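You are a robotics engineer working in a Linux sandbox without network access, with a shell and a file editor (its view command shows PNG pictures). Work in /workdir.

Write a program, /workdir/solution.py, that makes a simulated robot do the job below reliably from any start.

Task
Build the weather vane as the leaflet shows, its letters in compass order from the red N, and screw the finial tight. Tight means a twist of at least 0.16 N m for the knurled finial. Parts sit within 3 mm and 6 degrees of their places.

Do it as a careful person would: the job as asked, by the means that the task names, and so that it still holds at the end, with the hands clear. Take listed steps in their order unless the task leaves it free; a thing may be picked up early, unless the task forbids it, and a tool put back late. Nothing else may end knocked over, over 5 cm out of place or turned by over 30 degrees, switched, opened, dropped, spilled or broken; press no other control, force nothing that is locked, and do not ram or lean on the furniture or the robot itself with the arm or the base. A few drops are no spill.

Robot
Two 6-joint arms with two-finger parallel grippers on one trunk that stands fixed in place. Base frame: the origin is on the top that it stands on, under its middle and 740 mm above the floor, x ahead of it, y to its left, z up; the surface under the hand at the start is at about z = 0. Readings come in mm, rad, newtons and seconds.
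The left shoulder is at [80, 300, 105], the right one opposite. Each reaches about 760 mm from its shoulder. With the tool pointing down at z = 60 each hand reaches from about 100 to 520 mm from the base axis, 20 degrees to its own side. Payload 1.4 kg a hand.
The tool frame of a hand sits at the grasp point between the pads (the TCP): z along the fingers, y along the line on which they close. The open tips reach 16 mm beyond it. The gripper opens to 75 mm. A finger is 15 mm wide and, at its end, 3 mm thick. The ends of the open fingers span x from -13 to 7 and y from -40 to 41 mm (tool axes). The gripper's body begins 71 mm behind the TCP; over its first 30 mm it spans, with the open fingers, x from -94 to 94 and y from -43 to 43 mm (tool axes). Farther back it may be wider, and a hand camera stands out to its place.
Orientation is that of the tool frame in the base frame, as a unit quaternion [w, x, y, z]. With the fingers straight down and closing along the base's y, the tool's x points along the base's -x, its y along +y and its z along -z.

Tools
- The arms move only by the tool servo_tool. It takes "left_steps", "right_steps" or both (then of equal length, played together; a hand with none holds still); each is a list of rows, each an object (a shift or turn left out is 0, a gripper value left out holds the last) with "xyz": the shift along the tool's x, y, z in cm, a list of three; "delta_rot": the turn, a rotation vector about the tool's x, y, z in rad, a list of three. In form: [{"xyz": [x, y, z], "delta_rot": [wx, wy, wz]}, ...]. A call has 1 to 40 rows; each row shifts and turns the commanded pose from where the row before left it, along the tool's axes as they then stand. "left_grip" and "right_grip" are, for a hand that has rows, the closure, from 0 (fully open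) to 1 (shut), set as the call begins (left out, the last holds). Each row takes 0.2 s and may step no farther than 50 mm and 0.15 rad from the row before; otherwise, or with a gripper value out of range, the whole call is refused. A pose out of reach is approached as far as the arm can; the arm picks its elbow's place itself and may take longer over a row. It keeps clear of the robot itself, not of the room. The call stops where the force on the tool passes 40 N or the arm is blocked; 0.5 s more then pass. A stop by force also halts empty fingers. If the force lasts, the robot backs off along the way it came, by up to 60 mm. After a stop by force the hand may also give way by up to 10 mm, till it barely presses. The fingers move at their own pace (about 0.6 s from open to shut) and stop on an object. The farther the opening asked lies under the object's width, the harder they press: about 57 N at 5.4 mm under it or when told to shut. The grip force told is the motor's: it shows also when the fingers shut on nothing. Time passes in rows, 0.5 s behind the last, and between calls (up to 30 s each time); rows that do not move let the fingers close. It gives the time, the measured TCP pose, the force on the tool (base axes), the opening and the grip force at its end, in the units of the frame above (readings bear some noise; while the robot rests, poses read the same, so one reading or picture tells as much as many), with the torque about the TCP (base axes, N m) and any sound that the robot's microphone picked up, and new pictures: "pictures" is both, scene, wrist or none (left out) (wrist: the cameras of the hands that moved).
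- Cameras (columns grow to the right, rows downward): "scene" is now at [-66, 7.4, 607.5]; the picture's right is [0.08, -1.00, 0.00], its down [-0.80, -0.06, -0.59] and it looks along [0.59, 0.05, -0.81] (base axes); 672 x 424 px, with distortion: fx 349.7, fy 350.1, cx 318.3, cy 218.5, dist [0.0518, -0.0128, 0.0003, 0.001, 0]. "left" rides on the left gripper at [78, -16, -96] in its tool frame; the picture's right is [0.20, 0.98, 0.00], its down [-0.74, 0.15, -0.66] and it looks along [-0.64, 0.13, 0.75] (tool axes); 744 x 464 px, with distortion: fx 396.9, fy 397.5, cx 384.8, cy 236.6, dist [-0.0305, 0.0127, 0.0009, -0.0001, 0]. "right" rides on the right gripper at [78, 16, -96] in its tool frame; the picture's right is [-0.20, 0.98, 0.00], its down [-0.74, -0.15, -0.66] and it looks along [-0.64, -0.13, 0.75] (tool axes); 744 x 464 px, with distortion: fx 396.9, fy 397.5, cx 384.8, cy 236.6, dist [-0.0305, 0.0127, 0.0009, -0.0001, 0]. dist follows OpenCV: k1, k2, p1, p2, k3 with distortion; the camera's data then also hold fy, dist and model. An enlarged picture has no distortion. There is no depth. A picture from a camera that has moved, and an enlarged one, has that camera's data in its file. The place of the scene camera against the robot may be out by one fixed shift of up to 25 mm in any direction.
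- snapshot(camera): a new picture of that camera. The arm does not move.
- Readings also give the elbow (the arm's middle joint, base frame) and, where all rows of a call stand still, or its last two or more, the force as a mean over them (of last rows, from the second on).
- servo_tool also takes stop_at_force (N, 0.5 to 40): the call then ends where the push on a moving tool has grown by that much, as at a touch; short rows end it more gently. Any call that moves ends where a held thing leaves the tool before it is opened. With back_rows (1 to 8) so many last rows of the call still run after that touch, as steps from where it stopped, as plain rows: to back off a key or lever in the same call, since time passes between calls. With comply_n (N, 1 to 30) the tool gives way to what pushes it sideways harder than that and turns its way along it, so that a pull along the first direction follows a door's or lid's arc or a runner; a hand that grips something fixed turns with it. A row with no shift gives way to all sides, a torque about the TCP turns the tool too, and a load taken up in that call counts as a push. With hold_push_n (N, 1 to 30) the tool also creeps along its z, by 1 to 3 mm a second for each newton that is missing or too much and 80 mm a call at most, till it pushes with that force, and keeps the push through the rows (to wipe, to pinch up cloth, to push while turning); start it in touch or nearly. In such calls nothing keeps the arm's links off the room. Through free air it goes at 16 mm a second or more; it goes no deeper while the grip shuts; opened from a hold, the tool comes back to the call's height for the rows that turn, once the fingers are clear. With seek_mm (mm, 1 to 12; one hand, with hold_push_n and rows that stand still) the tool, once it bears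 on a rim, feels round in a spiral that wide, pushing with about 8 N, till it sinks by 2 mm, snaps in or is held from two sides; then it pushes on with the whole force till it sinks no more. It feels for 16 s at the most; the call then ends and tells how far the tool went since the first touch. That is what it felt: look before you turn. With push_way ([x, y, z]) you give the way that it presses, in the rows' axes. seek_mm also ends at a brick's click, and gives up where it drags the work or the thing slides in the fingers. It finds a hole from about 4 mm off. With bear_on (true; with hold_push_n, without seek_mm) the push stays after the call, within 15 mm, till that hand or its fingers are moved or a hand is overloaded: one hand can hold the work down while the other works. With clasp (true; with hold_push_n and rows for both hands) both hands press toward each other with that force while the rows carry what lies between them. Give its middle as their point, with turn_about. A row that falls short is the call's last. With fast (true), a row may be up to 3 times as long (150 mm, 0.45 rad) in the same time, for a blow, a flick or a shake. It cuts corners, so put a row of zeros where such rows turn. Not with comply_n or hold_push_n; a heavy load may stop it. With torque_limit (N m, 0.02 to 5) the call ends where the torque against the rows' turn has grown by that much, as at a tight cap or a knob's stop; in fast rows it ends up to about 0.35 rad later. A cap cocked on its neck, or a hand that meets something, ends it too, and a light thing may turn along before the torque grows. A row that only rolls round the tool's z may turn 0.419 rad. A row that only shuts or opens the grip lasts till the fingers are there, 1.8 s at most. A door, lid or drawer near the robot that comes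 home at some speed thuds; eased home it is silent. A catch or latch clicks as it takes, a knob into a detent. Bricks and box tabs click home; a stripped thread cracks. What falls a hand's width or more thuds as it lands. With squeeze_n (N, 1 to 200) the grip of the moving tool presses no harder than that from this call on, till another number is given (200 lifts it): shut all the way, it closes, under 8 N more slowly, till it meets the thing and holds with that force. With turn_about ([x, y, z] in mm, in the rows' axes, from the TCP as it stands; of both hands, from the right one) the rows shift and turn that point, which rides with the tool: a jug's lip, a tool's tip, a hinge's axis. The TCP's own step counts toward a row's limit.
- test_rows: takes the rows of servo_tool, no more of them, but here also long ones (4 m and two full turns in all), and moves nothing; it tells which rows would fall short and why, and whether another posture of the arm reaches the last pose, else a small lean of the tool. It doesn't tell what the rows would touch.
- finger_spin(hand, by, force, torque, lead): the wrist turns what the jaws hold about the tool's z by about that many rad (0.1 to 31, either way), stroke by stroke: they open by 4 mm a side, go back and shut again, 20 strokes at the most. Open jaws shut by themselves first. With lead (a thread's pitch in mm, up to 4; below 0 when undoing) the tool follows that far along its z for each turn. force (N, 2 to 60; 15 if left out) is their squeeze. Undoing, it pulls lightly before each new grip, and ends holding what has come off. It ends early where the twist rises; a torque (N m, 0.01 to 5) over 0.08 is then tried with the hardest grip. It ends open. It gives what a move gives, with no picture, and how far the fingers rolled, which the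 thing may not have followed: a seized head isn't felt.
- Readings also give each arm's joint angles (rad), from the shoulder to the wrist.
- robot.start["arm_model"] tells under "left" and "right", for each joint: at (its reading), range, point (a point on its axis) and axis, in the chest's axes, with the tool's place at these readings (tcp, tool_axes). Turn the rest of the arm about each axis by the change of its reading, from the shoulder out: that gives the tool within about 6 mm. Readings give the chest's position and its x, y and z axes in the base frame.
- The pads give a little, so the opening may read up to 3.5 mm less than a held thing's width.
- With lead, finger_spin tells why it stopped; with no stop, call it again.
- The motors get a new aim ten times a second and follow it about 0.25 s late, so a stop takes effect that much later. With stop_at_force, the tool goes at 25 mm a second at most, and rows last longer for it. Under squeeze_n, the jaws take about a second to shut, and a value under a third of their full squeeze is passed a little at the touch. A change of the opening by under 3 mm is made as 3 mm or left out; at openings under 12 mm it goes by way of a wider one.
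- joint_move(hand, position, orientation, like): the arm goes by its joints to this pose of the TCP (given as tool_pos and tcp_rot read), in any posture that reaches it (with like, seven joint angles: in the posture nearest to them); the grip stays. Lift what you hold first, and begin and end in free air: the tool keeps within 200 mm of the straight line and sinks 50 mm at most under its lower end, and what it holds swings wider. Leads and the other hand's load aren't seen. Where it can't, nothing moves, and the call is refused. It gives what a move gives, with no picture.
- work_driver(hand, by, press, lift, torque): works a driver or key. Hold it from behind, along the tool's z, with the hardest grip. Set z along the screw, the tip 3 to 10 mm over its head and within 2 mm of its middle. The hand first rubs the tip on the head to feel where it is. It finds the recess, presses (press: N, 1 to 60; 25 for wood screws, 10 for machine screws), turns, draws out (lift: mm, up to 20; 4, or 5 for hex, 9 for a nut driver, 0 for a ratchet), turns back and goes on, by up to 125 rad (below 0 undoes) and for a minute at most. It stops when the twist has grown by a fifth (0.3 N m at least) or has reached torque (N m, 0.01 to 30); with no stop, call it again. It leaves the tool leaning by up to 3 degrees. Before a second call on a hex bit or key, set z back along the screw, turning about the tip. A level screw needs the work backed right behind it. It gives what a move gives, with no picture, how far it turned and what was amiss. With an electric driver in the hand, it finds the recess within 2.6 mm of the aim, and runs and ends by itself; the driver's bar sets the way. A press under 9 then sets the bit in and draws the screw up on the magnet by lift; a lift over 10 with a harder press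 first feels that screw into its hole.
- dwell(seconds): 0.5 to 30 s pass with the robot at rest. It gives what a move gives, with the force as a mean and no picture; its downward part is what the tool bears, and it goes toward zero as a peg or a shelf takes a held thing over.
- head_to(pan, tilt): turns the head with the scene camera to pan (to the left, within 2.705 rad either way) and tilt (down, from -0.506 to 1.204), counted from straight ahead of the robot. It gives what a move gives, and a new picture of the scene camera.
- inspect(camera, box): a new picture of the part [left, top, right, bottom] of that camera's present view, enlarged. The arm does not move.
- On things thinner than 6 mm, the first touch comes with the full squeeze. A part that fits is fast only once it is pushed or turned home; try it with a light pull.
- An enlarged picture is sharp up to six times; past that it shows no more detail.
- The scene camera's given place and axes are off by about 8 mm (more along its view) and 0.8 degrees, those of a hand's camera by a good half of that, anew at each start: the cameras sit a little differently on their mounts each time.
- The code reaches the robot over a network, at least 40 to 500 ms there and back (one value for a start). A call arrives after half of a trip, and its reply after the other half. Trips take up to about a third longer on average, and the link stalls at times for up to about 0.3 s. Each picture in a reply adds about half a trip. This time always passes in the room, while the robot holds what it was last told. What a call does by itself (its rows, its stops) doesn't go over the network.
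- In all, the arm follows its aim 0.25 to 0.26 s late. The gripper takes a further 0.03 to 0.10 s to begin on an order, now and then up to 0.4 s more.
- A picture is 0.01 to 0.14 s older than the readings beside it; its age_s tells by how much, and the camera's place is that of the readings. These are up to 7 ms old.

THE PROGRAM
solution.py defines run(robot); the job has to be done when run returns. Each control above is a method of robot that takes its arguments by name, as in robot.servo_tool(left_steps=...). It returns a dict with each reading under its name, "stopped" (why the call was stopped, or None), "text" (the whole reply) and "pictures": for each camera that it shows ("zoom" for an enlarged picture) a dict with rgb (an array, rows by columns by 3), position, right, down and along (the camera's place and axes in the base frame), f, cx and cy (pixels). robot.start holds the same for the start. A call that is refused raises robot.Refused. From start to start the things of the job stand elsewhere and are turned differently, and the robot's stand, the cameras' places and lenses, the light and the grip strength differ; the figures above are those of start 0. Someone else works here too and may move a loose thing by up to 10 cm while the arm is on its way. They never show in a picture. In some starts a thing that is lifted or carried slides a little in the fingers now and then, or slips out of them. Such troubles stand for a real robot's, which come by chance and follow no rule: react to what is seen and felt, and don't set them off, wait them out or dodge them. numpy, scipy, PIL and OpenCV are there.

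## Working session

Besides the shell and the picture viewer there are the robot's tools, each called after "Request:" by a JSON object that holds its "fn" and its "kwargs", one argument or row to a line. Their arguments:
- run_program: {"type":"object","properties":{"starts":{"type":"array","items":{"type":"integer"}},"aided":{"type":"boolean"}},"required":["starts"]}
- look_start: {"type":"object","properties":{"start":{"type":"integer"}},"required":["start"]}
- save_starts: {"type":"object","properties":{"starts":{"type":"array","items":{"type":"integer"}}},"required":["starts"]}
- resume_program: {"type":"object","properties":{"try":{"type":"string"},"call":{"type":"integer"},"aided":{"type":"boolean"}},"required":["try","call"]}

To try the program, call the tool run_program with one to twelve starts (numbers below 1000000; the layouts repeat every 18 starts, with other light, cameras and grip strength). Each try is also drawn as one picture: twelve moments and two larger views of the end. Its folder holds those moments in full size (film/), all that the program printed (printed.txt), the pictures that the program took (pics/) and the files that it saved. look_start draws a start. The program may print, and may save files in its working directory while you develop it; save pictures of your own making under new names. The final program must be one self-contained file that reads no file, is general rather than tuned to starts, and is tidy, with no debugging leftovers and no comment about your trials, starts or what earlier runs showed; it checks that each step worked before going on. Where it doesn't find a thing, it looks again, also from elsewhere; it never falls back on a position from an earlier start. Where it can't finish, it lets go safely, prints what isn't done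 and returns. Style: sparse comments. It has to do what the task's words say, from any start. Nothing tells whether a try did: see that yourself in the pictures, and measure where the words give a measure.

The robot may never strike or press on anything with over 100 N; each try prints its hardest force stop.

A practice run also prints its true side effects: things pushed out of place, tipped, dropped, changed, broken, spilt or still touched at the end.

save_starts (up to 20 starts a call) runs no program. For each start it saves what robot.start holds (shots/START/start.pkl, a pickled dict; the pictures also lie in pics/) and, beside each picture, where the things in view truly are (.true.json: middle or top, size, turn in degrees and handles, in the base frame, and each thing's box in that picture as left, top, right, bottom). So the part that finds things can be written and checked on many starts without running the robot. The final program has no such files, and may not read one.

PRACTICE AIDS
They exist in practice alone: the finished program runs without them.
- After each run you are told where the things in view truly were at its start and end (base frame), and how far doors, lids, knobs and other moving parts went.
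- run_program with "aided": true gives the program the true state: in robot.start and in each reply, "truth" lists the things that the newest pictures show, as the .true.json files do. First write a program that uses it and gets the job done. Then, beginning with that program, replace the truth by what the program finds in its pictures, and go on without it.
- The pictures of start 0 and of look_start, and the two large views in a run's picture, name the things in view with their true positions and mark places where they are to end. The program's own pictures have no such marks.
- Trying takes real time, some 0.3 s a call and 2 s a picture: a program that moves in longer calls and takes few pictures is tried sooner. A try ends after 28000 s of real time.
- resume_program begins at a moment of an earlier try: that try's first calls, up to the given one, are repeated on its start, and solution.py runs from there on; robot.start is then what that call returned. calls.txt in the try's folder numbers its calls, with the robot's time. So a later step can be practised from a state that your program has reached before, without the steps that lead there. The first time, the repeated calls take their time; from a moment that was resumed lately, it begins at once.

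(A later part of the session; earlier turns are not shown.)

View /tmp/m.png

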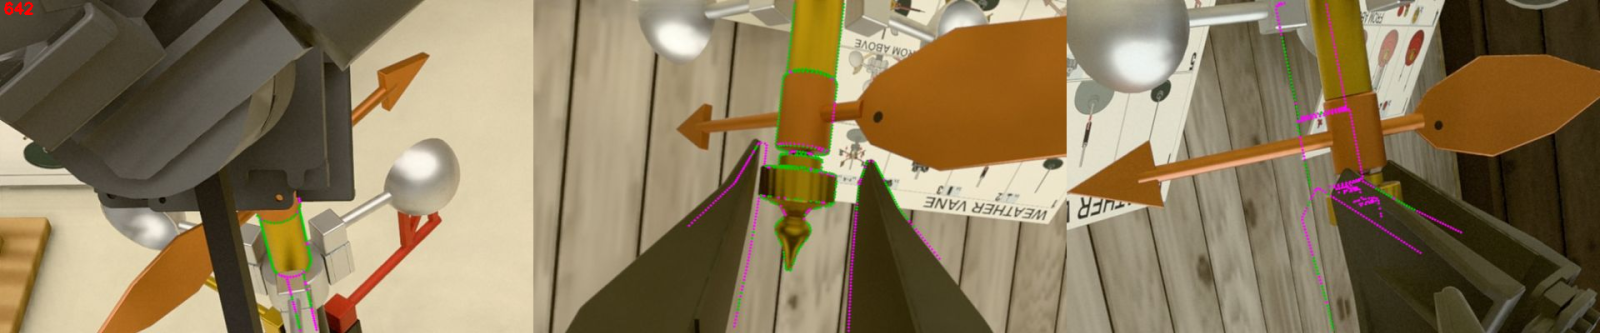

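```bash
cd /workdir && wc -l src/* && cat src/k_work.py
```

```text
   171 src/a_kin.py
   114 src/b_solid.py
   165 src/c_parts.py
   193 src/d_hand.py
   252 src/e_fit.py
   251 src/f_rig.py
   335 src/g_find.py
   176 src/h_bench.py
   258 src/i_plan.py
   259 src/j_look.py
   406 src/k_work.py
   247 src/l_build.py
  2827 total


# ---------------------------------------------------------------- taking and fitting one part

IN_HAND, STANDING, LYING = (1.5, 0.6, 1.5, 2, 3, 2), (2, 2, 0.6, 0.5, 0.5, 4), (2.5, 2.5, 1.5, 4, 4, 4)
LIGHT_GRIP, FIRM_GRIP, TWISTS, PITCH = 15.0, 36.0, (0.25, 0.29, 0.32, 0.32), 1.25
SQUEEZE, DRAW = 30.0, 28.0


def swung(part, degrees):
    """The pose of a held part after a turn between the finger tips."""
    return turning(rot(degrees * DEG), vec(-2, 0, 10)) @ part.T


class Worker(Observer):
    def find_hub(self, hub, arms):
        """Finds how a hub is turned, which may be any way; gives the views."""
        views = self.views_of(arms, apply(hub.world(), np.vstack([ring(100, z, 8) for z in (0, 65)])), 12)
        self.bench.find_turn(hub, views, PI if self.bench.on(hub) else hub.kind.period / 2)
        return views

    def find_part(self, arm, part, context=None):
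        """Measures a hand against a part that it is about to take; a context comes with a hand that has only just arrived."""
        bench, new = self.bench, context is not None
        hub = [t for t in part.chain() if t.kind in WAYS and t.parent]
        if hub and new:
            views = self.find_hub(hub[0], [arm])
        else:
            P = np.vstack([t.balls()[:, :3] for t in [part] + hub] + [apply(arm.frame.T, [(0, 0, 10)])])
            views = self.views_of([arm], P, 22 if new else 11)
        bodies, loose = bench.mounted(part, True) if part.parent else ([part], {part: STANDING if part.T[2, 2] > 0.9999 else LYING})
        tries = [(part.T, search, {**loose, arm.frame: NEW_POSE if search > 3 else NEAR_POSE}) for search in (3.0, 9.0, 20.0)[new:]]
        if new and loose[part] is LYING:
            tries += [(part.T @ S, 9.0, tries[0][2]) for S in rocked(part.kind, [12])]
        fit = self.best_fit([arm], views, bodies, tries, 0.72 if new else 0.6, context or ())
        if fit.support(part, *hub) < 0.42:
            fit.undo()
            part.checked = bool(hub)
            raise Trouble(f'the {part.kind.name} is not where it was')
        arm.learn()
        bench.reseat()

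    def approach(self, plan, play=PLAY):
        """Brings the open fingers round a part."""
        arm, part, opening = plan.arm, plan.part, plan.width + 2 * play

        def tool(back):
            return backed(part.world() @ plan.symmetry @ plan.grasp, back)

        whole, seen = self.arrive(arm, tool(BACK), -tool(0)[:3, 2], opening)
        context = [(whole, t) for t in seen if t is not part and t.parent is None]
        for attempt in range(5):
            self.find_part(arm, part, None if attempt else context)
            miss = (inv(tool(14)) @ arm.frame.T)[:3, 3]
            if attempt and norm(miss[:2]) < 0.9 + 0.4 * attempt + (play - PLAY) / 3:
                break
            Q = ik(arm.hand, np.array([tool(14), tool(0)]))
            if self.bench.obstacles(arm, [part]).of_arm(arm.hand, Q, opening).min() < -2 or arm.margin(Q).min() < 0.02:
                raise Trouble(f'the {part.kind.name} lies otherwise than was thought')
            arm.come(tool(14), tool(0)[:3, 2] * 16)
        note('pick miss', miss)  #dbg
        arm.follow(arm.line(tool(0)), 40)

    def pick(self, plan):
        arm, part = plan.arm, plan.part
        self.approach(plan)
        off = (inv(part.world() @ plan.symmetry @ plan.grasp) @ arm.frame.T)[:3, 3]
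        arm.grip(0, SQUEEZE)
        note('width', arm.opening, off)  #dbg
        part.checked = False
        if not -3.7 < arm.opening - plan.width < 3:
            arm.grip(plan.width + 2 * PLAY)
            raise Trouble(f'the fingers missed the {part.kind.name}')
        lifted = shifted(arm.frame.T, LIFT * EZ)
        sockets = [(t, seat) for t in self.bench.things for seat in RACK_SEATS
                   if t.kind is LETTER_RACK and norm(apply(t.T, seat) - part.T[:3, 3]) < 12]
        arm.take(part, inv(plan.grasp @ pose(off * (1, 0, 1))), plan.width)
        if sockets:
            self.draw(arm, *sockets[0])
        arm.follow(arm.line(lifted), 45)
        self.find_in_hand([arm])

    def draw(self, arm, rack, seat):
        """Rocks a peg out of its socket; where it binds, the light rack comes along and is set down again."""
        part, flat, t = arm.held, rack.T, np.linspace(0, 1, 61)[:, None]
        home, tool = part.world(), arm.frame.T
        level = pose(home[:3, 3], rz(heading(home[:3, 0])))
        far_end = vec(0, -math.copysign(125, seat[1]), 0)
        hanging = flat @ turning(rx(math.asin(DRAW / (seat - far_end)[1])), far_end)
        for rocking in (3, 4.5, 6):
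            swings = Rot.from_rotvec(rocking * DEG * np.sin(2 * PI * t * (5, 3, 2)) * (1, 1, 0.5)).as_matrix()
            arm.follow(ik(arm.hand, level @ pose(DRAW * t * EZ + vec(0, 0, -9) - swings @ vec(0, 0, -9), swings) @ inv(part.T)), 70)
            views = self.views_of([arm], apply(flat, seat + np.vstack([ring(60, z, 8) for z in (-32, 30)])), 5)
            fit = self.best_fit([arm], views, [rack], [(T, 9.0, {rack: (4, 4, 3, 2, 2, 3)}) for T in (flat, hanging)], 1.0)
            risen = apply(rack.T, seat)[2] - seat[2]
            note('drawn', rocking, risen, fit.support(rack), (rack.T - flat)[:3, 3])  #dbg
            fit.undo()
            if risen < 8:
                return
            arm.follow(arm.line(tool), 40)
        self.let_go(arm, None, home)
        raise Trouble(f'the {part.kind.name} sticks in its rack')

    def best_fit(self, arms, views, bodies, tries, enough, context=()):
        """Fits bodies till each view agrees well enough; a try is a pose of the first, a search and what may move."""
        part, start, found = bodies[0], bodies[0].T, []
        for part.T, search, loose in tries:
            fit = self.measure(arms, views, bodies, loose, search, context)
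            least = min([o.support() for o in fit.outlines if o.body in bodies and o.weight.sum() > max(20, 0.15 * fit.seen(o.body))], default=0)
            found.append((fit.support() + fit.support(part) + least, fit, {frame: frame.T for frame in fit.before}))
            fit.before[part] = start
            fit.undo()
            if least > enough:
                break
        _, fit, poses = max(found, key=lambda f: f[0])
        for frame, T in poses.items():
            frame.T = T
        return fit

    def find_in_hand(self, arms):
        """Measures how a part sits in the fingers, also if it has slid or swung in them."""
        arm, part = arms[0], arms[0].held
        views = self.views_of(arms, part.balls()[:, :3], 22)
        swings = [EY * a for a in (0, 12, -12, 25, -25, 40, -40, 60, -60)]
        swings += [part.T[:3, 0] * a for a in (15, -15, 35, -35, 60, -60) if arm.width < 7]
        fit = self.best_fit(arms, views, [part], [(swung(part, swing), 10.0, {part: (3, 1, 3, 4, 6, 4)}) for swing in swings], 0.58)
        if fit.support(part) < 0.42:
            fit.undo()
            raise Trouble(f'the {part.kind.name} is not seen in the fingers')
        for arm in arms:
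            arm.learn()

    def watch_post(self, plan, arm):
        """A posture in which the idle arm is out of the way and its camera sees the place where a part engages."""
        worker, site, mouth = plan.arm, plan.site, plan.site.mouth()
        pick, hover = plan.part.world() @ plan.symmetry @ plan.grasp, site.goal(site.entry) @ plan.grasp
        poses = [pick, shifted(pick, 90 * EZ), shifted(hover, 40 * EZ), site.goal(plan.height) @ plan.grasp]
        poses += [turning(rz(-a), mouth) @ hover for a in np.linspace(0, plan.turn or FIRST_STROKE, 5) if site.way == 'screw']
        work = ik(worker.hand, np.array(poses))
        work = np.vstack([work, np.linspace(work[1], work[2], 6)])
        Q, eyes, cost = self.posts(arm, mouth, (190, 230, 280, 340, 400, 470), (-4, 8, 20, 32, 45))
        centres, radii = arm_balls(arm.hand, Q)
        room = ball_gaps(centres, radii, worker.balls(work)).min(1)
        lines = np.vstack([beads(P, self.rig.scene.world()[:3, 3], 22) for P in (mouth, pick[:3, 3])])
        cost += np.where(room > 30, 30 * np.exp(-abs(room) / 25), np.inf) + 3 * (ball_gaps(centres, radii, lines).min(1) < 0)
        cost += 2 * (unit(mouth - eyes) @ unit(mouth - (hover @ worker.mount.T)[:3, 3])) ** 2
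        cost[0] -= 1.0
        blockers = [(BODIES[worker.hand], hover)] + [(f, hover @ pose(s * plan.width / 2 * EY)) for s, f in FINGERS.items()]
        blockers += [(t.solid, t.world()) for t in self.bench.things if t.parent and t is not plan.part and site.way == 'peg' and t is not site.host]
        live = np.argsort(cost)[:min(60, np.isfinite(cost).sum())]
        cost[live] += 8 * self.hidden_share(eyes[live], mouth + np.vstack([ring(6, z, 4) for z in (-6, 1, 8, 16)]), blockers)
        note('post', arm.hand, len(live), cost[live].min() if len(live) else '')  #dbg
        return Q[live[cost[live].argmin()]] if len(live) else None

    def post_watcher(self, plan):
        """Sends the idle arm to watch, if it can; gives the arms whose cameras see the site."""
        arm = self.arms[OTHER[plan.arm.hand]]
        q = None if arm.held else self.watch_post(plan, arm)
        if q is None:
            self.park(arm)
            return [plan.arm]
        if norm(q - arm.q) > 1e-6:
            self.travel(arm, q)
            self.locate(arm)
            views = self.views_of([arm], plan.site.mouth() + np.vstack([ring(25, z, 4) for z in (-80, 20)]), 15)
            bodies, loose = self.site_bodies(plan.site, views)
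            fit = self.measure([arm], views, bodies, {**loose, arm.frame: NEW_POSE}, 16.0)
            if fit.support(view=views[1]) < 0.6:
                fit.undo()
            arm.learn()
        return [plan.arm, arm]

    def site_bodies(self, site, views=None):
        """The things that mark a site, and how far a fit may move them; with views, a hub's turn is looked for anew."""
        if views and site.way == 'peg':
            self.bench.find_turn(site.host, views, 0.5)
        bodies, loose = self.bench.mounted(site.host)
        return bodies + [t for t in self.bench.on(self.bench.foot)[-2:] if t.kind in ROUND and t.kind is not FINIAL], loose

    def gauge(self, plan, arms, search=3.0, new=False):
        """Measures a held part against its site: how far its leading end is from the seat, and how it is turned."""
        part, site = plan.part, plan.site
        tip = vec(0, 0, -PEG * (site.way == 'peg'))
        views = self.views_of(arms, apply(part.world(), tip) + np.vstack([ring(20, z, 4) for z in (-30, 45)]), 8 + search)
        bodies, loose = self.site_bodies(site, new and views)
        loose[part] = IN_HAND
        wide = {**loose, self.bench.foot: SHIFTING, **{arm.frame: NEW_POSE for arm in arms}}
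        tries = [(part.T, search, {**loose, arms[0].frame: NEW_POSE if new else NEAR_POSE}), (part.T, 8.0, wide), (part.T, 16.0, wide)]
        tries += [(swung(part, 5 * axis), 10.0, wide) for axis in (EY, -EY, EX, -EX, EZ, -EZ) if new]
        fit = self.best_fit(arms, views, [part] + bodies, tries, 0.68)
        if fit.support(part) < 0.42 or fit.support(site.host) < 0.35:
            fit.undo()
            self.find_in_hand(arms)
            fit = self.measure(arms, views, [part] + bodies, wide, 12.0)
            if fit.support(site.host) < 0.3:
                fit.undo()
                raise Trouble(f'the {site.host.kind.name} is not where it was')
        for arm in arms:
            arm.learn()
        off = inv(site.goal()) @ part.world()
        note('off', apply(off, tip) - tip - site.entry * EZ, rotvec(off[:3, :3]) / DEG, np.sqrt(np.diag(fit.doubt(part, tip, site.host))))  #dbg
        return apply(off, tip) - tip, rotvec(off[:3, :3])

    def engage(self, plan, arms):
        """Lines a held part up over its site and lowers it till it is seen to have entered."""
        arm, part, site = plan.arm, plan.part, plan.site

        def tool(height):
            T = site.goal(height) @ inv(part.T)
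            if reach_cost(arm, [T[None]], 0.01)[0] == np.inf:
                raise Trouble(f'the {part.kind.name} sits badly in the fingers')
            return T

        self.arrive(arm, tool(site.entry + HOVER), EZ)
        depth, enough = (4.5, 0.6) if site.way == 'screw' else (7.0, 3.0)
        for attempt in range(4):
            arm.come(tool(site.entry + 13), -12 * EZ)
            self.gauge(plan, arms, 9.0, True)
            for k in range(7):
                arm.come(tool(site.entry + 4.5), -15 * EZ)
                at, turn = self.gauge(plan, arms)
                slack = 1 + 0.12 * k
                if norm(at[:2]) < 0.8 * slack and norm(turn[:2]) < 1.2 * DEG * slack and (site.way != 'peg' or abs(turn[2]) < 2.5 * DEG * slack):
                    break
            arm.go_on(shifted(arm.frame.T, (site.entry - depth - at[2]) * EZ))
            for shake in (1.1, 1.3, None):
                at, turn = self.gauge(plan, arms, 6.0)
                if at[2] < site.entry - enough and norm(at[:2]) < 2.0:
                    return at[2]
                if not shake or norm(at[:2]) > 3.0:
                    break
                arm.shake_to(tool(site.entry - depth), shake)
        raise Trouble(f'the {part.kind.name} does not go in')

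    def let_go(self, arm, host, T):
        part, width = arm.held, arm.width
        part.T, part.parent, arm.held = T, host, None
        arm.grip(width + 2 * PLAY)
        self.back_off(arm)

    def back_off(self, arm):
        """Draws a hand out along its fingers, or upward where that is freer."""
        T, obstacles = arm.frame.T, self.bench.obstacles(arm)
        lines = [arm.line(shifted(backed(T, back), up * EZ)) for back, up in ((BACK, 0), (BACK, 12), (BACK / 2, 0), (BACK / 2, 25), (0, 30))]
        worth = [obstacles.of_arm(arm.hand, Q, arm.opening).clip(None, 6).mean() - 0.5 * k - 50 * (arm.margin(Q).min() < 0)
                 for k, Q in enumerate(lines)]
        arm.follow(lines[int(np.argmax(worth))], 70)

    def place(self, plan, arms):
        arm, part, site = plan.arm, plan.part, plan.site
        height = self.engage(plan, arms)
        seat = site.seat
        if site.way == 'screw':
            self.twist(arm, FIRST_STROKE, 1.5)
            seat = pose(height * EZ) @ seat
        else:
            while height > plan.height + 1:
                goal = max(plan.height - 1.2, height - 50)
                if site.way == 'slide':
                    site.seat = pose(site.seat[:3, 3], rz(heading(part.world()[:3, 0]) - heading(site.host.world()[:3, 0])))
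                arm.follow(arm.line(site.goal(goal) @ inv(part.T)), 40)
                height = min(self.gauge(plan, arms, 5.0)[0][2], goal + 1.2)
            seat = site.seat @ SAG if site.way == 'peg' else site.seat
        self.let_go(arm, site.host, seat)
        part.checked = False
        self.check_seat(part, arms)

    def check_seat(self, part, arms):
        """Measures a part that was let go of on the vane; one that isn't there is forgotten."""
        views, seat = self.views_of(arms, part.balls()[:, :3], 20), part.T
        if part.kind in (HUB3, HUB4, FISH):
            self.bench.find_turn(part, views, PI if part.kind is FISH else part.kind.period / 2)
        elif part.parent.kind in WAYS:
            self.bench.find_turn(part.parent, views, 0.7)
        bodies, loose = self.bench.mounted(part)
        loose[part] = (0.4, 0.4, 6, 2, 2, 4)
        fit = self.measure(arms, views, bodies, loose, 7.0)
        part.proud = part.T[2, 3] - seat[2, 3]
        note('seated', part.kind.name, fit.support(part), (inv(seat) @ part.T)[:3, 3], rotvec((inv(seat) @ part.T)[:3, :3]) / DEG)  #dbg
        if fit.support(part) < 0.4:
            raise Trouble(f'the {part.kind.name} is not seen on the vane')
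        part.checked = True
        self.bench.reseat()

    def lay(self, plan):
        """Puts a held part down on the table, as it is thought to sit in the fingers if it can't be seen there."""
        arm, part, site = plan.arm, plan.part, plan.site
        self.arrive(arm, site.goal(site.entry + HOVER) @ inv(part.T), EZ)
        planned = part.T
        try:
            self.find_in_hand([arm])
        except Trouble:
            if arm.opening < arm.width - 4.2:
                raise
        T = site.goal(0.3) @ inv(part.T)
        if apart(planned, part.T)[1] > 0.15 and self.bench.obstacles(arm).of_arm(arm.hand, ik(arm.hand, T[None]), arm.opening)[0] < 0 or reach_cost(arm, [T[None]], 0.01)[0] == np.inf:
            T = site.goal(0.3) @ inv(planned)
            T = shifted(T, (0.3 - apply(T @ part.T, part.solid.points)[:, 2].min()).clip(0) * EZ)
        arm.come(T, -25 * EZ)
        self.let_go(arm, None, site.seat)
        views = self.views_of([arm], part.balls()[:, :3], 20)
        part.disturbed = True
        part.checked = self.measure([arm], views, [part], {part: STANDING if part.T[2, 2] > 0.9999 else LYING}, 9.0).support(part) > 0.55
        arm.learn()

    def twist(self, arm, turn, sink=0.0, speed=90.0):
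        """Swings a hand clockwise about the mast."""
        axis, T = self.bench.foot.T[:3, 3], arm.frame.T
        steps = np.linspace(0, 1, int(abs(turn) / 0.05) + 2)[1:]
        arm.follow(ik(arm.hand, np.array([shifted(turning(rz(-turn * t), axis) @ T, -sink * t * EZ) for t in steps])), speed)

    def sweep(self, hub, plan):
        """Turns a hub on the mast by leading it between open fingers."""
        arm, idle = plan.arm, self.arms[OTHER[plan.arm.hand]]
        if self.bench.obstacles(idle, extra=self.bench.swept([CUP, *LETTERS])).of_arm(idle.hand, idle.q[None], idle.opening)[0] < 15:
            self.park(idle)
        self.approach(plan, LEAD_PLAY)
        slack = math.copysign(LEAD_PLAY / norm((arm.frame.T - hub.world())[:2, 3]), plan.turn)
        start = hub.T  #dbg
        hub.T = hub.T @ pose(R=rz(plan.turn))
        self.twist(arm, -plan.turn - slack / 2, speed=55.0)
        self.back_off(arm)
        self.locate(arm)
        views = self.find_hub(hub, [arm])
        bodies, loose = self.bench.mounted(hub, True)
        fit = self.measure([arm], views, bodies, {**loose, arm.frame: NEW_POSE}, 9.0)
        note('swept', plan.turn / DEG, rotvec((inv(start) @ hub.T)[:3, :3]) / DEG, fit.support(hub, *self.bench.on(hub)))  #dbg
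        if fit.support(hub, *self.bench.on(hub)) < 0.42:
            fit.undo()
            raise Trouble(f'the {hub.kind.name} is not seen after its turn')
        arm.learn()
        self.bench.reseat()

    def gauge_finial(self, finial, arms):
        """Measures how far the finial stands above its seat."""
        bench = self.bench
        sleeve, fish = bench.on(bench.foot)[-3:-1]
        boss = Thing(BOSS, fish.T)
        boss.parent = bench.foot
        views = self.views_of(arms, apply(finial.world(), np.vstack([ring(18, z, 4) for z in (-55, 42)])), 8)
        fit = self.measure(arms, views, [finial, boss, sleeve, bench.foot], {bench.foot: (1, 1) + PLANTED[2:], finial: (0.2, 0.2, 2, 0.5, 0.5, 0.1)}, 5.0)
        if fit.support(finial) < 0.42 or finial.T[2, 3] < SEATS[-1] - 1.5:
            fit.undo()
            finial.checked = False
            raise Trouble('the finial is not seen on the mast')
        for arm in arms:
            arm.learn()
        finial.T = pose(finial.T[2, 3] * EZ, rz(heading(finial.T[:3, 0])))
        note('finial', finial.T[2, 3] - SEATS[-1], bench.foot.T[:3, 3], np.sqrt(np.diag(fit.doubt(finial, 0 * EZ, sleeve))))  #dbg
        return finial.T[2, 3] - SEATS[-1]

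    def screw(self, finial):
        """Turns the finial down stroke by stroke, till firm strokes at its seat stop on the twist or take it no farther."""
        plan = plan_strokes(self.bench, finial)
        if plan.cost == np.inf:
            raise Trouble('no hand can turn the finial')
        note('STROKES', plan.arm.hand, plan.cost, plan.turn / DEG, plan.start / DEG)  #dbg
        arm, turn, sink = plan.arm, plan.turn, PITCH * plan.turn / (2 * PI)
        finial.T = pose(finial.T[2, 3] * EZ, rz(plan.start))
        plan.site, arm.width = Site(self.bench.foot, pose(SEATS[-1] * EZ, rz(plan.start)), 6.0, 'screw'), plan.width

        def arc(end, down=0.0):
            start = -heading((inv(finial.world()) @ arm.frame.T @ inv(plan.grasp))[:3, 0] @ rz(-turn / 2)) + turn / 2
            t = np.linspace(0, 1, int(abs(end - start) / 0.05) + 2)
            return ik(arm.hand, finial.world() @ pose(-down * t[:, None] * EZ, rz(-start - (end - start) * t)) @ plan.grasp)

        arms = self.post_watcher(plan)
        self.approach(plan)
        for k in (1, 2, 3):
            arm.follow(arc(turn * k / 3), 90, learn=0.5)
            height = self.gauge_finial(finial, arms)
        low, idle, checks, before = height, 0, 0, np.inf
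        while idle < 12 and checks < len(TWISTS):
            arm.follow(arc(0), 210)
            height = self.gauge_finial(finial, arms)
            low, idle = (height, 0) if height < low - 0.4 else (low, idle)
            if height < 0.6 or idle > 3 and height < 2:
                swing = min(turn, 0.6) if checks else turn
                stopped = self.stroke(arm, arc, swing, 0.5, FIRM_GRIP, TWISTS[checks])
                checks, before, idle = checks + (stopped or height > before - sink / 4), height, idle + 1
                continue
            for _ in range(int(np.clip(height / sink, 1, 4))):
                idle += 1
                if self.stroke(arm, arc, turn, sink + (1.5 if idle > 5 and height > 6 else 0.5), LIGHT_GRIP, TWISTS[1]):
                    break
                finial.T = shifted(finial.T, -sink * EZ)
        self.back_off(arm)
        if checks < len(TWISTS):
            raise Trouble(f'the finial stays {height:.1f} mm above its seat')

    def stroke(self, arm, arc, turn, down, squeeze, twist):
        """Grips the finial, swings it round and lets go; tells whether the twist stopped the swing."""
        if apart(arm.frame.T, fk(arm.hand, arc(0)[-1]))[1] > 0.2:
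            arm.follow(arc(0), 210)
        arm.grip(0, squeeze)
        note('gripped', arm.opening, self.rig.reply[arm.hand + '_wrist_torque'], self.rig.reply[arm.hand + '_ft_force'])  #dbg
        if abs(arm.opening - arm.width + 1) > 3:
            arm.grip(arm.width + 2 * PLAY)
            raise Trouble('the fingers missed the finial')
        try:
            arm.follow(arc(turn, down), 160 if squeeze == LIGHT_GRIP else 100, torque_limit=twist)
        except Stopped as stop:
            return 'torque' in str(stop)
        note('stroke', squeeze, self.rig.reply[arm.hand + '_wrist_torque'], self.rig.reply[arm.hand + '_ft_force'], (arm.order - arm.read) * 1000, self.rig.reply.get('sound'))  #dbg
        arm.grip(arm.width + 2 * PLAY)
        return False
```

```bash
cd /workdir && cat src/f_rig.py src/h_bench.py
```

```text
# ---------------------------------------------------------------- driving the robot

class Trouble(Exception):
    """A step did not work out."""


class Stopped(Trouble):
    """A move ended early."""


STILL = [{'xyz': [0, 0, 0]}]
FRICTION = vec(9, 20, 22, 23, 15, 13) / 1000
SIDE_STEP = vec(10, 12, 14, 20, 20, 20) / 1000
OPEN = 75.0
LINKS = [Solid([lathe([(r, -r), (r, length + r * 0.8)], 10)], step=200) for r, length in ((50, UPPER), (50, FORE), (42, WRIST), (45, 55))]


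def camera_pose(picture):
    U, _, V = np.linalg.svd(np.c_[picture['right'], picture['down'], picture['along']])
    return pose(picture['position'], U @ V)


def frame_along(a, b):
    z = unit(b - a)
    x = unit(np.cross(z, (0.3, 0.5, 0.81)))
    return pose(a, np.c_[x, np.cross(z, x), z])


class Arm:
    """One arm. Postures given to it are true ones; it allows for its own reading error and for joint friction."""

    def __init__(self, rig, hand):
        self.rig, self.hand = rig, hand
        self.frame = Frame(pose())
        self.fingers = [Frame(pose(), self.frame, solid=FINGERS[s]) for s in (1, -1)]
        self.body = Frame(pose(), self.frame, solid=BODIES[hand])
        self.links = [Frame(pose(), solid=s) for s in LINKS]
        self.fixes, self.bias = [], np.zeros(6)
        self.mishaps, self.held, self.width, self.fumbles = [], None, 0.0, 0
        self.lag, self.way = {1: FRICTION.copy(), -1: -FRICTION}, np.zeros(6)
        self.update()
        self.order = self.read.copy()
        self.mount = Frame(inv(fk(hand, self.read)) @ camera_pose(rig.robot.start['pictures'][hand]), self.frame)

    def update(self):
        reply, hand, s = self.rig.reply, self.hand, SIDE[self.hand]
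        a = reply[hand + '_joint angles']
        T = fk(hand, vec(-s * a[0], a[1], a[3], a[4], -s * (a[5] - PI / 2), -s * a[6]))
        self.read = ik(hand, pose(reply[hand + '_tool_pos'], T[:3, :3]))
        self.opening = float(reply[hand + '_gripper_width'])
        self.q = self.read + self.error(self.read)
        shoulder, elbow, wrist, H, self.frame.T = arm_points(hand, self.q)
        self.frame.expect(self.frame.T, None)
        for finger, side in zip(self.fingers, (1, -1)):
            finger.T = pose((0, side * self.opening / 2, 0))
        joints = [shoulder, elbow, wrist, H[:3, 3], apply(H, (-55, 0, 0))]
        for link, a, b in zip(self.links, joints, joints[1:]):
            link.T = frame_along(a, b)

    def error(self, q):
        """True minus read joint angles: a bias, and what it left over at the nearest postures where the truth was seen."""
        if not self.fixes:
            return np.zeros_like(q)
        at, true = map(np.array, zip(*self.fixes))
        w = 1 / (((q[..., None, :] - at) ** 2).sum(-1) + 1e-3) ** 2
        rest = w @ offset(fk(self.hand, at + self.bias), true) / (w.sum(-1, keepdims=True) + 1)
        T = fk(self.hand, q + self.bias)
        return ik(self.hand, pose(T[..., :3, 3] + rest[..., :3], Rot.from_rotvec(rest[..., 3:]).as_matrix() @ T[..., :3, :3])) - q

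    def learn(self):
        """Takes the fitted pose of the hand as the true one."""
        self.fixes = [fix for fix in self.fixes if norm(fix[0] - self.read) > 0.3] + [(self.read, self.frame.T)]
        trust = vec(8, 8, 8, 0.012, 0.012, 0.012)
        A = np.vstack([(offset(fk(self.hand, q), fk(self.hand, q + 1e-4 * np.eye(6))) / 1e-4 / trust).T for q, _ in self.fixes])
        misses = np.concatenate([offset(fk(self.hand, q), T) / trust for q, T in self.fixes])
        self.bias = np.linalg.solve(A.T @ A + np.eye(6) / (2 * DEG) ** 2, A.T @ misses)
        self.update()

    def margin(self, Q):
        return joint_margin(Q - self.bias)

    def orders(self, path, speed):
        """Joint orders, one a row, that lead through the true postures of path."""
        path = np.array(path)
        path = np.vstack([self.read, path - self.error(path - self.error(path))])
        dense = np.vstack([path[:1]] + [joint_line(a, b, 3.0)[1:] for a, b in zip(path, path[1:])])
        T = fk(self.hand, dense)
        steps = np.maximum(np.linalg.norm(np.diff(T[:, :3, 3], axis=0), axis=1), 230 * np.linalg.norm(np.diff(dense, axis=0), axis=1))
        along = np.r_[0, np.cumsum(steps + 1e-6)]
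        n = int(along[-1] / (0.2 * speed) * 1.2) + 2
        pace = np.minimum(np.minimum(np.arange(1, n + 1) / 2, np.arange(n, 0, -1) / 3.5), 1)
        at = np.r_[0, np.cumsum(pace)] / pace.sum() * along[-1]
        Q = np.array([np.interp(at, along, column) for column in dense.T]).T
        out, mark = [], Q[0]
        for k in range(1, n + 1):
            ahead = Q[min(n, k + 1)] - mark
            moving = abs(ahead) > 0.003
            self.way = np.where(moving, np.sign(ahead), self.way)
            mark = np.where(moving, Q[k], mark)
            out.append(Q[k] + np.where(self.way > 0, self.lag[1], np.where(self.way < 0, self.lag[-1], 0)))
        return out, Q

    def rows(self, orders):
        """Rows that take the commanded pose through joint orders, within the limits of a row."""
        rows = []
        for q in orders:
            T = fk(self.hand, np.linspace(self.order, q, 2))
            while np.max([np.divide(apart(A, B), (48, 0.145)) for A, B in zip(T, T[1:])]) > 1:
                T = fk(self.hand, np.linspace(self.order, q, len(T) + 1))
            rows += [{'xyz': (d[:3, 3] / 10).tolist(), 'delta_rot': rotvec(d[:3, :3]).tolist()} for d in inv(T[:-1]) @ T[1:]]
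            self.order = q
        return rows

    def send(self, rows, **options):
        why = None
        for k in range(0, len(rows), 40):
            try:
                why = why or self.rig.call('servo_tool', **{self.hand + '_steps': rows[k:k + 40]}, **options)['stopped']
            except self.rig.robot.Refused as refusal:
                why = str(refusal)
        if why or abs(self.order - self.read).max() > 0.17:
            note('STOP', why, self.order, self.read, self.rig.reply[self.hand + '_wrist_torque'])  #dbg
            if 'torque_limit' in options:
                self.rig.call('servo_tool', **{self.hand + '_steps': STILL}, **self.jaws(self.width + 2 * PLAY))
            self.order, self.way = self.read.copy(), np.zeros(6)
            self.sync()
            raise Stopped(f'the {self.hand} arm did not get where it was sent: {why}')

    def follow(self, path, speed=160.0, learn=0.0, **options):
        """With learn, so much of how far the joints then trail their orders is taken for friction from now on."""
        self.rig.aim = self, path[-1]
        orders, Q = self.orders(path, speed)
        self.send(self.rows(orders), **options)
        sure = abs(Q - Q[-1]).max(0) > 0.006
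        note('move', self.hand, (self.read - Q[-1]) * 1000, (self.order - self.read) * 1000, self.way, fk(self.hand, self.read)[:3, 3] - fk(self.hand, Q[-1])[:3, 3])  #dbg
        for way, lag in self.lag.items():
            lag += learn * np.clip(self.order - self.read - lag, -0.015, 0.015) * (sure & (self.way == way))

    def line(self, *poses):
        """Postures along straight lines from where the hand is through poses."""
        poses = (self.frame.T,) + poses
        steps = [between(A, B, int(max(np.divide(apart(A, B), (8, 0.04)))) + 1)[1:] for A, B in zip(poses, poses[1:])]
        return ik(self.hand, np.concatenate(steps))

    def come(self, T, way_in, speed=45.0):
        """Arrives at T along the vector way_in, after a side step that gives each joint's friction a known sense."""
        path = ik(self.hand, between(shifted(T, -way_in), T, 4))
        moves = path[-1] - path[0]
        sense = np.where(abs(moves) > 0.003, np.sign(moves), vec(1, 1, 1, -1, 1, 1))
        self.follow([path[0] - sense * np.maximum(0, SIDE_STEP - abs(moves)), *path], speed, learn=1.0)

    def go_on(self, T):
        """Carries the last move on to T, with the joints' friction as it stands."""
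        self.send(self.rows(self.order + np.linspace(0, 1, 4)[1:, None] * (ik(self.hand, T) - self.q)))

    def shake_to(self, T, force):
        """Rocks each joint through its friction about a pose, so that a part that bears on a chamfer can follow it."""
        change = ik(self.hand, T) - self.q
        middle, half = (self.lag[1] + self.lag[-1]) / 2, (self.lag[1] - self.lag[-1]) / 2
        swings = np.sin(np.arange(1, 19)[:, None] * vec(0.7, 0.9, 1.1, 0.8, 1.0, 0.6)) * 1.3 * self.way
        self.way = np.where(change > 0, 1, -1)
        self.send(self.rows(self.read + change + middle + half * np.vstack([force * swings.clip(-1, 1), self.way])))

    def sync(self):
        """Makes the commanded pose a known one."""
        T = fk(self.hand, self.order)
        x, y, z, w = Rot.from_matrix(T[:3, :3]).as_quat().tolist()
        try:
            self.rig.call('joint_move', hand=self.hand, position=T[:3, 3].tolist(), orientation=[w, x, y, z],
                          like=[float(a) for a in self.rig.reply[self.hand + '_joint angles']])
        except self.rig.robot.Refused:
            note('sync refused')  #dbg
            pass

    def take(self, part, T, width):
        part.T, part.parent, self.held, self.width, self.fumbles = T, self.frame, part, width, 0

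    def shyness(self, T):
        """A cost for tool poses like those at which something has gone wrong."""
        cost = np.zeros(T.shape[:-2])
        for M in self.mishaps:
            cost += 4 * np.exp(-((T[..., :3, :3] - M[:3, :3]) ** 2).sum((-1, -2)) / 0.3 - ((T[..., :3, 3] - M[:3, 3]) ** 2).sum(-1) / 70 ** 2)
        return cost

    def load(self):
        return None if self.held is None else np.c_[apply(self.held.T, self.held.kind.balls[:, :3]), self.held.kind.balls[:, 3]]

    def balls(self, Q=None):
        centres, radii = arm_balls(self.hand, self.q[None] if Q is None else Q)
        return np.c_[centres.reshape(-1, 3), np.tile(radii, len(centres))]

    def jaws(self, opening, squeeze=200.0):
        return {} if opening is None else {self.hand + '_grip': float(np.clip(1 - opening / OPEN, 0, 1)), 'squeeze_n': squeeze}

    def grip(self, opening, squeeze=200.0):
        self.send(STILL * (1 if opening else 3), **self.jaws(opening, squeeze))


class Rig:
    """The robot's arms and cameras."""

    def __init__(self, robot):
        self.robot, self.reply = robot, robot.start
        self.arms = {hand: Arm(self, hand) for hand in SIDE}
        self.aim = self.arms['left'], self.arms['left'].q
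        self.lenses = {name: dict(robot.start['pictures'][name]) for name in ('scene', 'left', 'right')}
        self.head = Frame(camera_pose(self.lenses['scene']))
        self.scene = Frame(pose(), self.head)

    def call(self, tool, **arguments):
        reply = getattr(self.robot, tool)(**arguments)
        if 'left_tool_pos' in reply:
            self.reply = reply
            for arm in self.arms.values():
                arm.update()
        return reply

    def turn_head(self, pan, tilt):
        self.head.T = camera_pose(self.call('head_to', pan=pan, tilt=tilt)['pictures']['scene'])

    def frame_of(self, camera):
        return self.scene if camera == 'scene' else self.arms[camera].mount

    def pixels(self, camera, P):
        """Where points of the world fall in a camera's plain picture."""
        lens, C = self.lenses[camera], apply(inv(self.frame_of(camera).world()), P)
        x = C[..., :2] / np.maximum(C[..., 2:], 10.0)
        r2 = np.minimum((x * x).sum(-1, keepdims=True), 2.0)
        return x * (1 + lens['dist'][0] * r2 + lens['dist'][1] * r2 ** 2) * lens['f'] + (lens['cx'], lens['cy'])

    def size(self, camera):
        return vec(*self.lenses[camera]['rgb'].shape[1::-1])

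    def enlarge(self, camera, middle, half):
        """The view of a box about a pixel, at least half pixels wide and high to either side."""
        size = self.size(camera)
        half = size * np.clip((half / size).max(), 1 / 12, 0.5)
        middle = np.clip(middle, half, size - half)
        picture = self.call('inspect', camera=camera, box=[int(round(x)) for x in (*(middle - half), *(middle + half))])['pictures']['zoom']
        blockers = []
        for hand, arm in self.arms.items():
            blockers += [(f, 1.0) for f in arm.fingers] if hand == camera else [(f, 2.0) for f in arm.fingers + [arm.body] + arm.links]
        return View(picture['rgb'], picture['f'], (picture['cx'], picture['cy']), self.frame_of(camera), blockers)

    def look(self, camera, P, spare):
        """The view that just takes in points, with some mm to spare."""
        u = np.clip(self.pixels(camera, P), 0, self.size(camera))
        distance = np.linalg.norm(P - self.frame_of(camera).world()[:3, 3], axis=1).min()
        return self.enlarge(camera, (u.min(0) + u.max(0)) / 2, np.ptp(u, axis=0) / 2 + spare / distance * self.lenses[camera]['f'])


# ---------------------------------------------------------------- what is known about the table

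PARK = {hand: vec(1.75 * s, 0.1, 1.15, 1.35, 0, 0) for hand, s in SIDE.items()}
BASES = np.vstack([POLE[:2]] + [beads(BASE[hand] + (0, s * y, 0), BASE[hand] + (0, s * y, z), r)
                                for hand, s in SIDE.items() for y, z, r in ((-70, 1, 48), (0, 160, 62), (60, 260, 70))])
STANDING_KINDS = HUB3, HUB4, LONG_SLEEVE, BRASS_SLEEVE, LETTER_RACK, CUP_RACK
FAMILIES = [HUB4, LONG_SLEEVE, LONG_SLEEVE], [FISH], [FINIAL, BRASS_SLEEVE, *LETTERS[1:]], LETTERS[:1], [HUB3, CUP, CUP, CUP]
SHIFTING, PLANTED = (2, 2, 0.01, 0.01, 0.01, 0.01), (0.4, 0.4, 0.01, 0.01, 0.01, 0.01)
SEATED, PEGGED = (0.3, 0.3, 0.4, 1, 1, 4), (0.3, 0.3, 0.4, 1, 1, 2)
SOCKET, SAG = pose((SOCKET_R, 0, HUB_HEIGHT)), pose((0.2, 0, 0.4), ry(2.3 * DEG))


class Bench:
    def __init__(self, rig):
        self.rig, self.things, self.foot, self.wall, self.sight = rig, [], Thing(FOOT, pose()), 700.0, None
        self.ghosts = []

    def on(self, host):
        return sorted((t for t in self.things if t.parent is host), key=lambda t: t.T[2, 3])

    def obstacles(self, arm, without=(), alone=False, extra=()):
        """What an arm has to keep clear of; alone takes the other arm to be out of the way."""
        other = self.rig.arms[OTHER[arm.hand]]
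        big = [POLE, beads(BASE[other.hand], BASE[other.hand] + 130 * EZ, 25)] + [other.balls()] * (not alone)
        big += [beads(self.foot.T[:3, 3], apply(self.foot.T, MAST_TOP * EZ), 25)] * (not arm.fixes)
        return Obstacles(np.vstack([t.balls() for t in self.things if t not in without and not (t is arm.held and t.parent)] + list(extra)), np.vstack(big), self.wall)

    def fitted(self):
        return [t for t in self.things if t is not self.foot and self.foot in t.chain()]

    def seat_of(self, kind):
        """Where the next part of a kind sits on the foot, apart from its turn about the mast."""
        if kind not in STACK:
            return pose(SEATS[STACK.index(HUB3 if kind is CUP else HUB4)] * EZ) @ SOCKET
        return pose(SEATS[STACK.index(kind, min(2, len(self.on(self.foot))) * (kind is LONG_SLEEVE))] * EZ)

    def swept(self, kinds, to_come=False):
        """Balls that cover wherever parts of some kinds may swing to on the vane: the fitted ones, or also those to come."""
        kinds = set(kinds) if to_come else set(kinds) & {t.kind for t in self.fitted()}
        rings = {(round(norm(P[:2]) / 7) * 7, round(P[2] / 7) * 7) for kind in kinds for P in apply(self.seat_of(kind), kind.balls[:, :3])}
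        return [np.c_[ring(r, z, r // 2 + 3) + self.foot.T[:3, 3], np.full(r // 2 + 3, 6)] for r, z in rings]

    def table_view(self):
        rig = self.rig
        u = np.clip(rig.pixels('scene', np.array([(x, y, 0) for x in (50, 730) for y in (-560, 560)])), 0, rig.size('scene'))
        low, high = u.min(0), u.max(0)
        half = rig.size('scene') / 2 * rig.lenses['scene']['f'] / 1100
        counts = np.ceil((high - low - 12) / (2 * half - 12)).astype(int)
        return stitch([rig.enlarge('scene', vec(x, y), half) for x, y in zip(*grid(*map(np.linspace, low + half, high - half, counts)))])

    def missing(self, kinds):
        kinds = list(kinds)
        for thing in self.things:
            if thing.kind in kinds:
                kinds.remove(thing.kind)
        return kinds

    def hunt(self, sight):
        for leaning, least in ((False, 0.66), (True, 0.45)):
            for kinds in FAMILIES:
                self.things += sight.hunt(self.missing(kinds), self.things, BASES, leaning, least, self.ghosts * (sight is self.sight))

    def find_foot(self, sight):
        view, foot = sight.view, self.foot
        for seed in sight.seeds(sight.colours['green'] & (sight.table > 0) & ~sight.mask(self.leaflet_balls()), 30, 1):
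            foot.T = pose(view.on_level(seed, 12) * (1, 1, 0))
            Fit([sight.silhouettes('green')], [foot], search=25, reaches=WIDE_REACHES, loose={foot: (30, 30, 20, 1.2, 1.2, 1)})
            foot.quality = Fit([view], [foot], reaches=(2.5, 1.5, 1), loose={foot: (9, 9, 9, 1.2, 1.2, 1)}).support()

    def leaflet_balls(self):
        return np.vstack([BASES] + [t.balls() for t in self.things if t.kind is LEAFLET])

    def survey(self):
        whole = self.rig.enlarge('scene', vec(0, 0), self.rig.size('scene'))
        view = self.table_view()
        keep_survey(whole, view)  #dbg
        self.interpret(whole, view)

    def interpret(self, whole, view):
        """Finds everything on the table, and corrects the scene camera by it."""
        self.things = [self.foot]
        self.find_foot(Sight(view, 760))
        calibrate_scene(view, [self.foot], 45)
        self.wall = find_wall(whole)
        self.sight = Sight(view, self.wall)
        self.things.append(find_leaflet(whole, self.wall))
        self.things += find_racks(self.sight, self.things, BASES, LETTERS)
        self.hunt(self.sight)
        flat = [t for t in self.things if t is self.foot or t.kind in STANDING_KINDS and t.T[2, 2] > 0.999 and t.quality > 0.55]
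        pixels = {t: view.project(t.middle()) for t in self.things if t not in flat}
        calibrate_scene(view, flat, 4)
        for thing, u in pixels.items():
            thing.T = shifted(thing.T, view.on_level(u, thing.middle()[2]) - thing.middle())
        for thing in flat:
            thing.T = pose(thing.T[:3, 3] * (1, 1, 0), rz(heading(thing.T[:3, 0])))
        for thing in self.things:
            thing.checked = thing in flat or thing.kind in LETTERS
        show('survey', [view], self.things)  #dbg

    def review(self):
        """Checks what is known against new pictures, forgets what has gone, and hunts for what is missing."""
        view, foot = self.table_view(), self.foot
        self.sight = sight = Sight(view, self.wall)
        if sight.fill(foot, self.things[1:]) < 0.8 or Fit([view], [foot], reaches=(2, 1.2), others=self.things, loose={foot: SHIFTING}).support() < 0.5:
            self.find_foot(sight)
            foot.T = pose(view.on_level(view.project(foot.T[:3, 3]), 0))
            Fit([view], [foot], reaches=(3, 2, 1.2), others=self.things, loose={foot: SHIFTING})
        close = self.rig.look('scene', apply(foot.T, np.vstack([ring(110, z, 8) for z in (80, 260)])), 10)
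        for part in self.on(foot):
            if part.kind in (HUB3, HUB4, FISH):
                self.find_turn(part, [close], PI)
        for thing in [t for t in self.things[2:] if t.parent is None or isinstance(t.parent, Thing) and not t.checked]:
            others = [t for t in self.things if t is not thing and norm(t.middle() - thing.middle()) < 400]
            fit = Fit([close if thing.parent else view], [thing], 4, (2.5, 1.8, 1.2), 200, others=others, loose={thing: (2, 2, 0.5, 1, 1, 2)})
            shown = fit.seen() > 0.35 * fit.outlines[0].whole
            note('review', thing.kind.name, fit.support(), shown, sight.fill(thing, others))  #dbg
            faults = (fit.support() < 0.42) + (sight.fill(thing, others) < 0.25)
            if shown and faults > (thing.parent is not None):
                self.things.remove(thing)
            elif thing.parent:
                thing.checked = True
            elif shown:
                thing.disturbed = False
            fit.undo()
        if sum(t.kind.colour == 'wood' for t in self.things) < 2:
            self.things = [t for t in self.things if t.kind.colour != 'wood']
            self.things += find_racks(sight, self.things, BASES, self.missing(LETTERS))
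        for rack in [t for t in self.things if t.kind is LETTER_RACK]:
            self.things += letters_in(sight, rack.T, self.missing(LETTERS))
        self.hunt(sight)
        show('review', [view], self.things)  #dbg

    def reseat(self):
        """Puts what is on the vane at its seat; a hub that is loaded on one side tips that way."""
        for part, seat in zip(self.on(self.foot), SEATS[:-1]):
            R, load = rz(heading(part.T[:3, 0])), np.zeros(3)
            for rider in self.on(part):
                at = heading(rider.T[:3, 3])
                rider.T = pose(R=rz(at - wrap(at, part.kind.period))) @ SOCKET @ SAG
                load += R @ rider.T[:3, 0]
            part.T = pose(seat * EZ, rot(1.5 * DEG * np.cross(EZ, load) / max(1.0, norm(load))) @ R)

    def mounted(self, part, riders=False):
        """A part of the vane with what bears it, and how far a fit may move each of them."""
        self.reseat()
        bodies = part.chain()
        bodies += [t for hub in bodies[-2:-1] for t in self.on(hub) if riders and t is not part]
        return bodies, {body: (PLANTED, SEATED, PEGGED)[len(body.chain()) - 1] for body in bodies}

    def find_turn(self, part, views, span):
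        """Finds how a part, with what it carries, is turned on the mast; the views may be a little off."""
        self.reseat()
        start, bodies = part.T, [part] + self.on(part)
        fixed = [t for t in [self.foot] + self.fitted() if t not in bodies]
        angles = np.arange(-span, span + 0.01, 0.04)
        scores = np.zeros(len(angles))
        for view in views:
            mm = norm(part.middle() - view.frame.world()[:3, 3]) / view.f
            scale, reach = max(1, round(0.9 / mm)), 2 if view.frame is self.rig.scene else 6
            red = np.log(view.smooth[..., 0] + 8) - np.log(view.smooth[..., 1] + 8) > 0.8
            round_parts = [Outline(view, t, fixed + bodies, 90) for t in fixed if t is self.foot or t.kind in ROUND]
            frame = sum(o.scores(scale, reach) for o in round_parts)
            for k, angle in enumerate(angles):
                part.T = start @ pose(R=rz(angle))
                outlines = [Outline(view, body, fixed + bodies, 90, body is part) for body in bodies]
                total = frame + sum(o.scores(scale, reach) for o in outlines)
                scores[k] += total.max() - frame.max() - 0.16 * sum(o.weight.sum() for o in outlines)
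                for o in [o for o in outlines if o.body.kind.colour == 'red']:
                    u = np.clip(view.project(o.body.balls()[:, :3]), 0, view.size - 1).astype(int)
                    scores[k] += 0.3 * o.weight.sum() * red[u[:, 1], u[:, 0]].mean()
            part.T = start
        best = angles[np.argmax(scores - 0.04 * np.ptp(scores) * abs(angles))]
        part.T = start @ pose(R=rz(best))
        note('turn', part.kind.name, best / DEG, max(scores), np.median(scores))  #dbg
```

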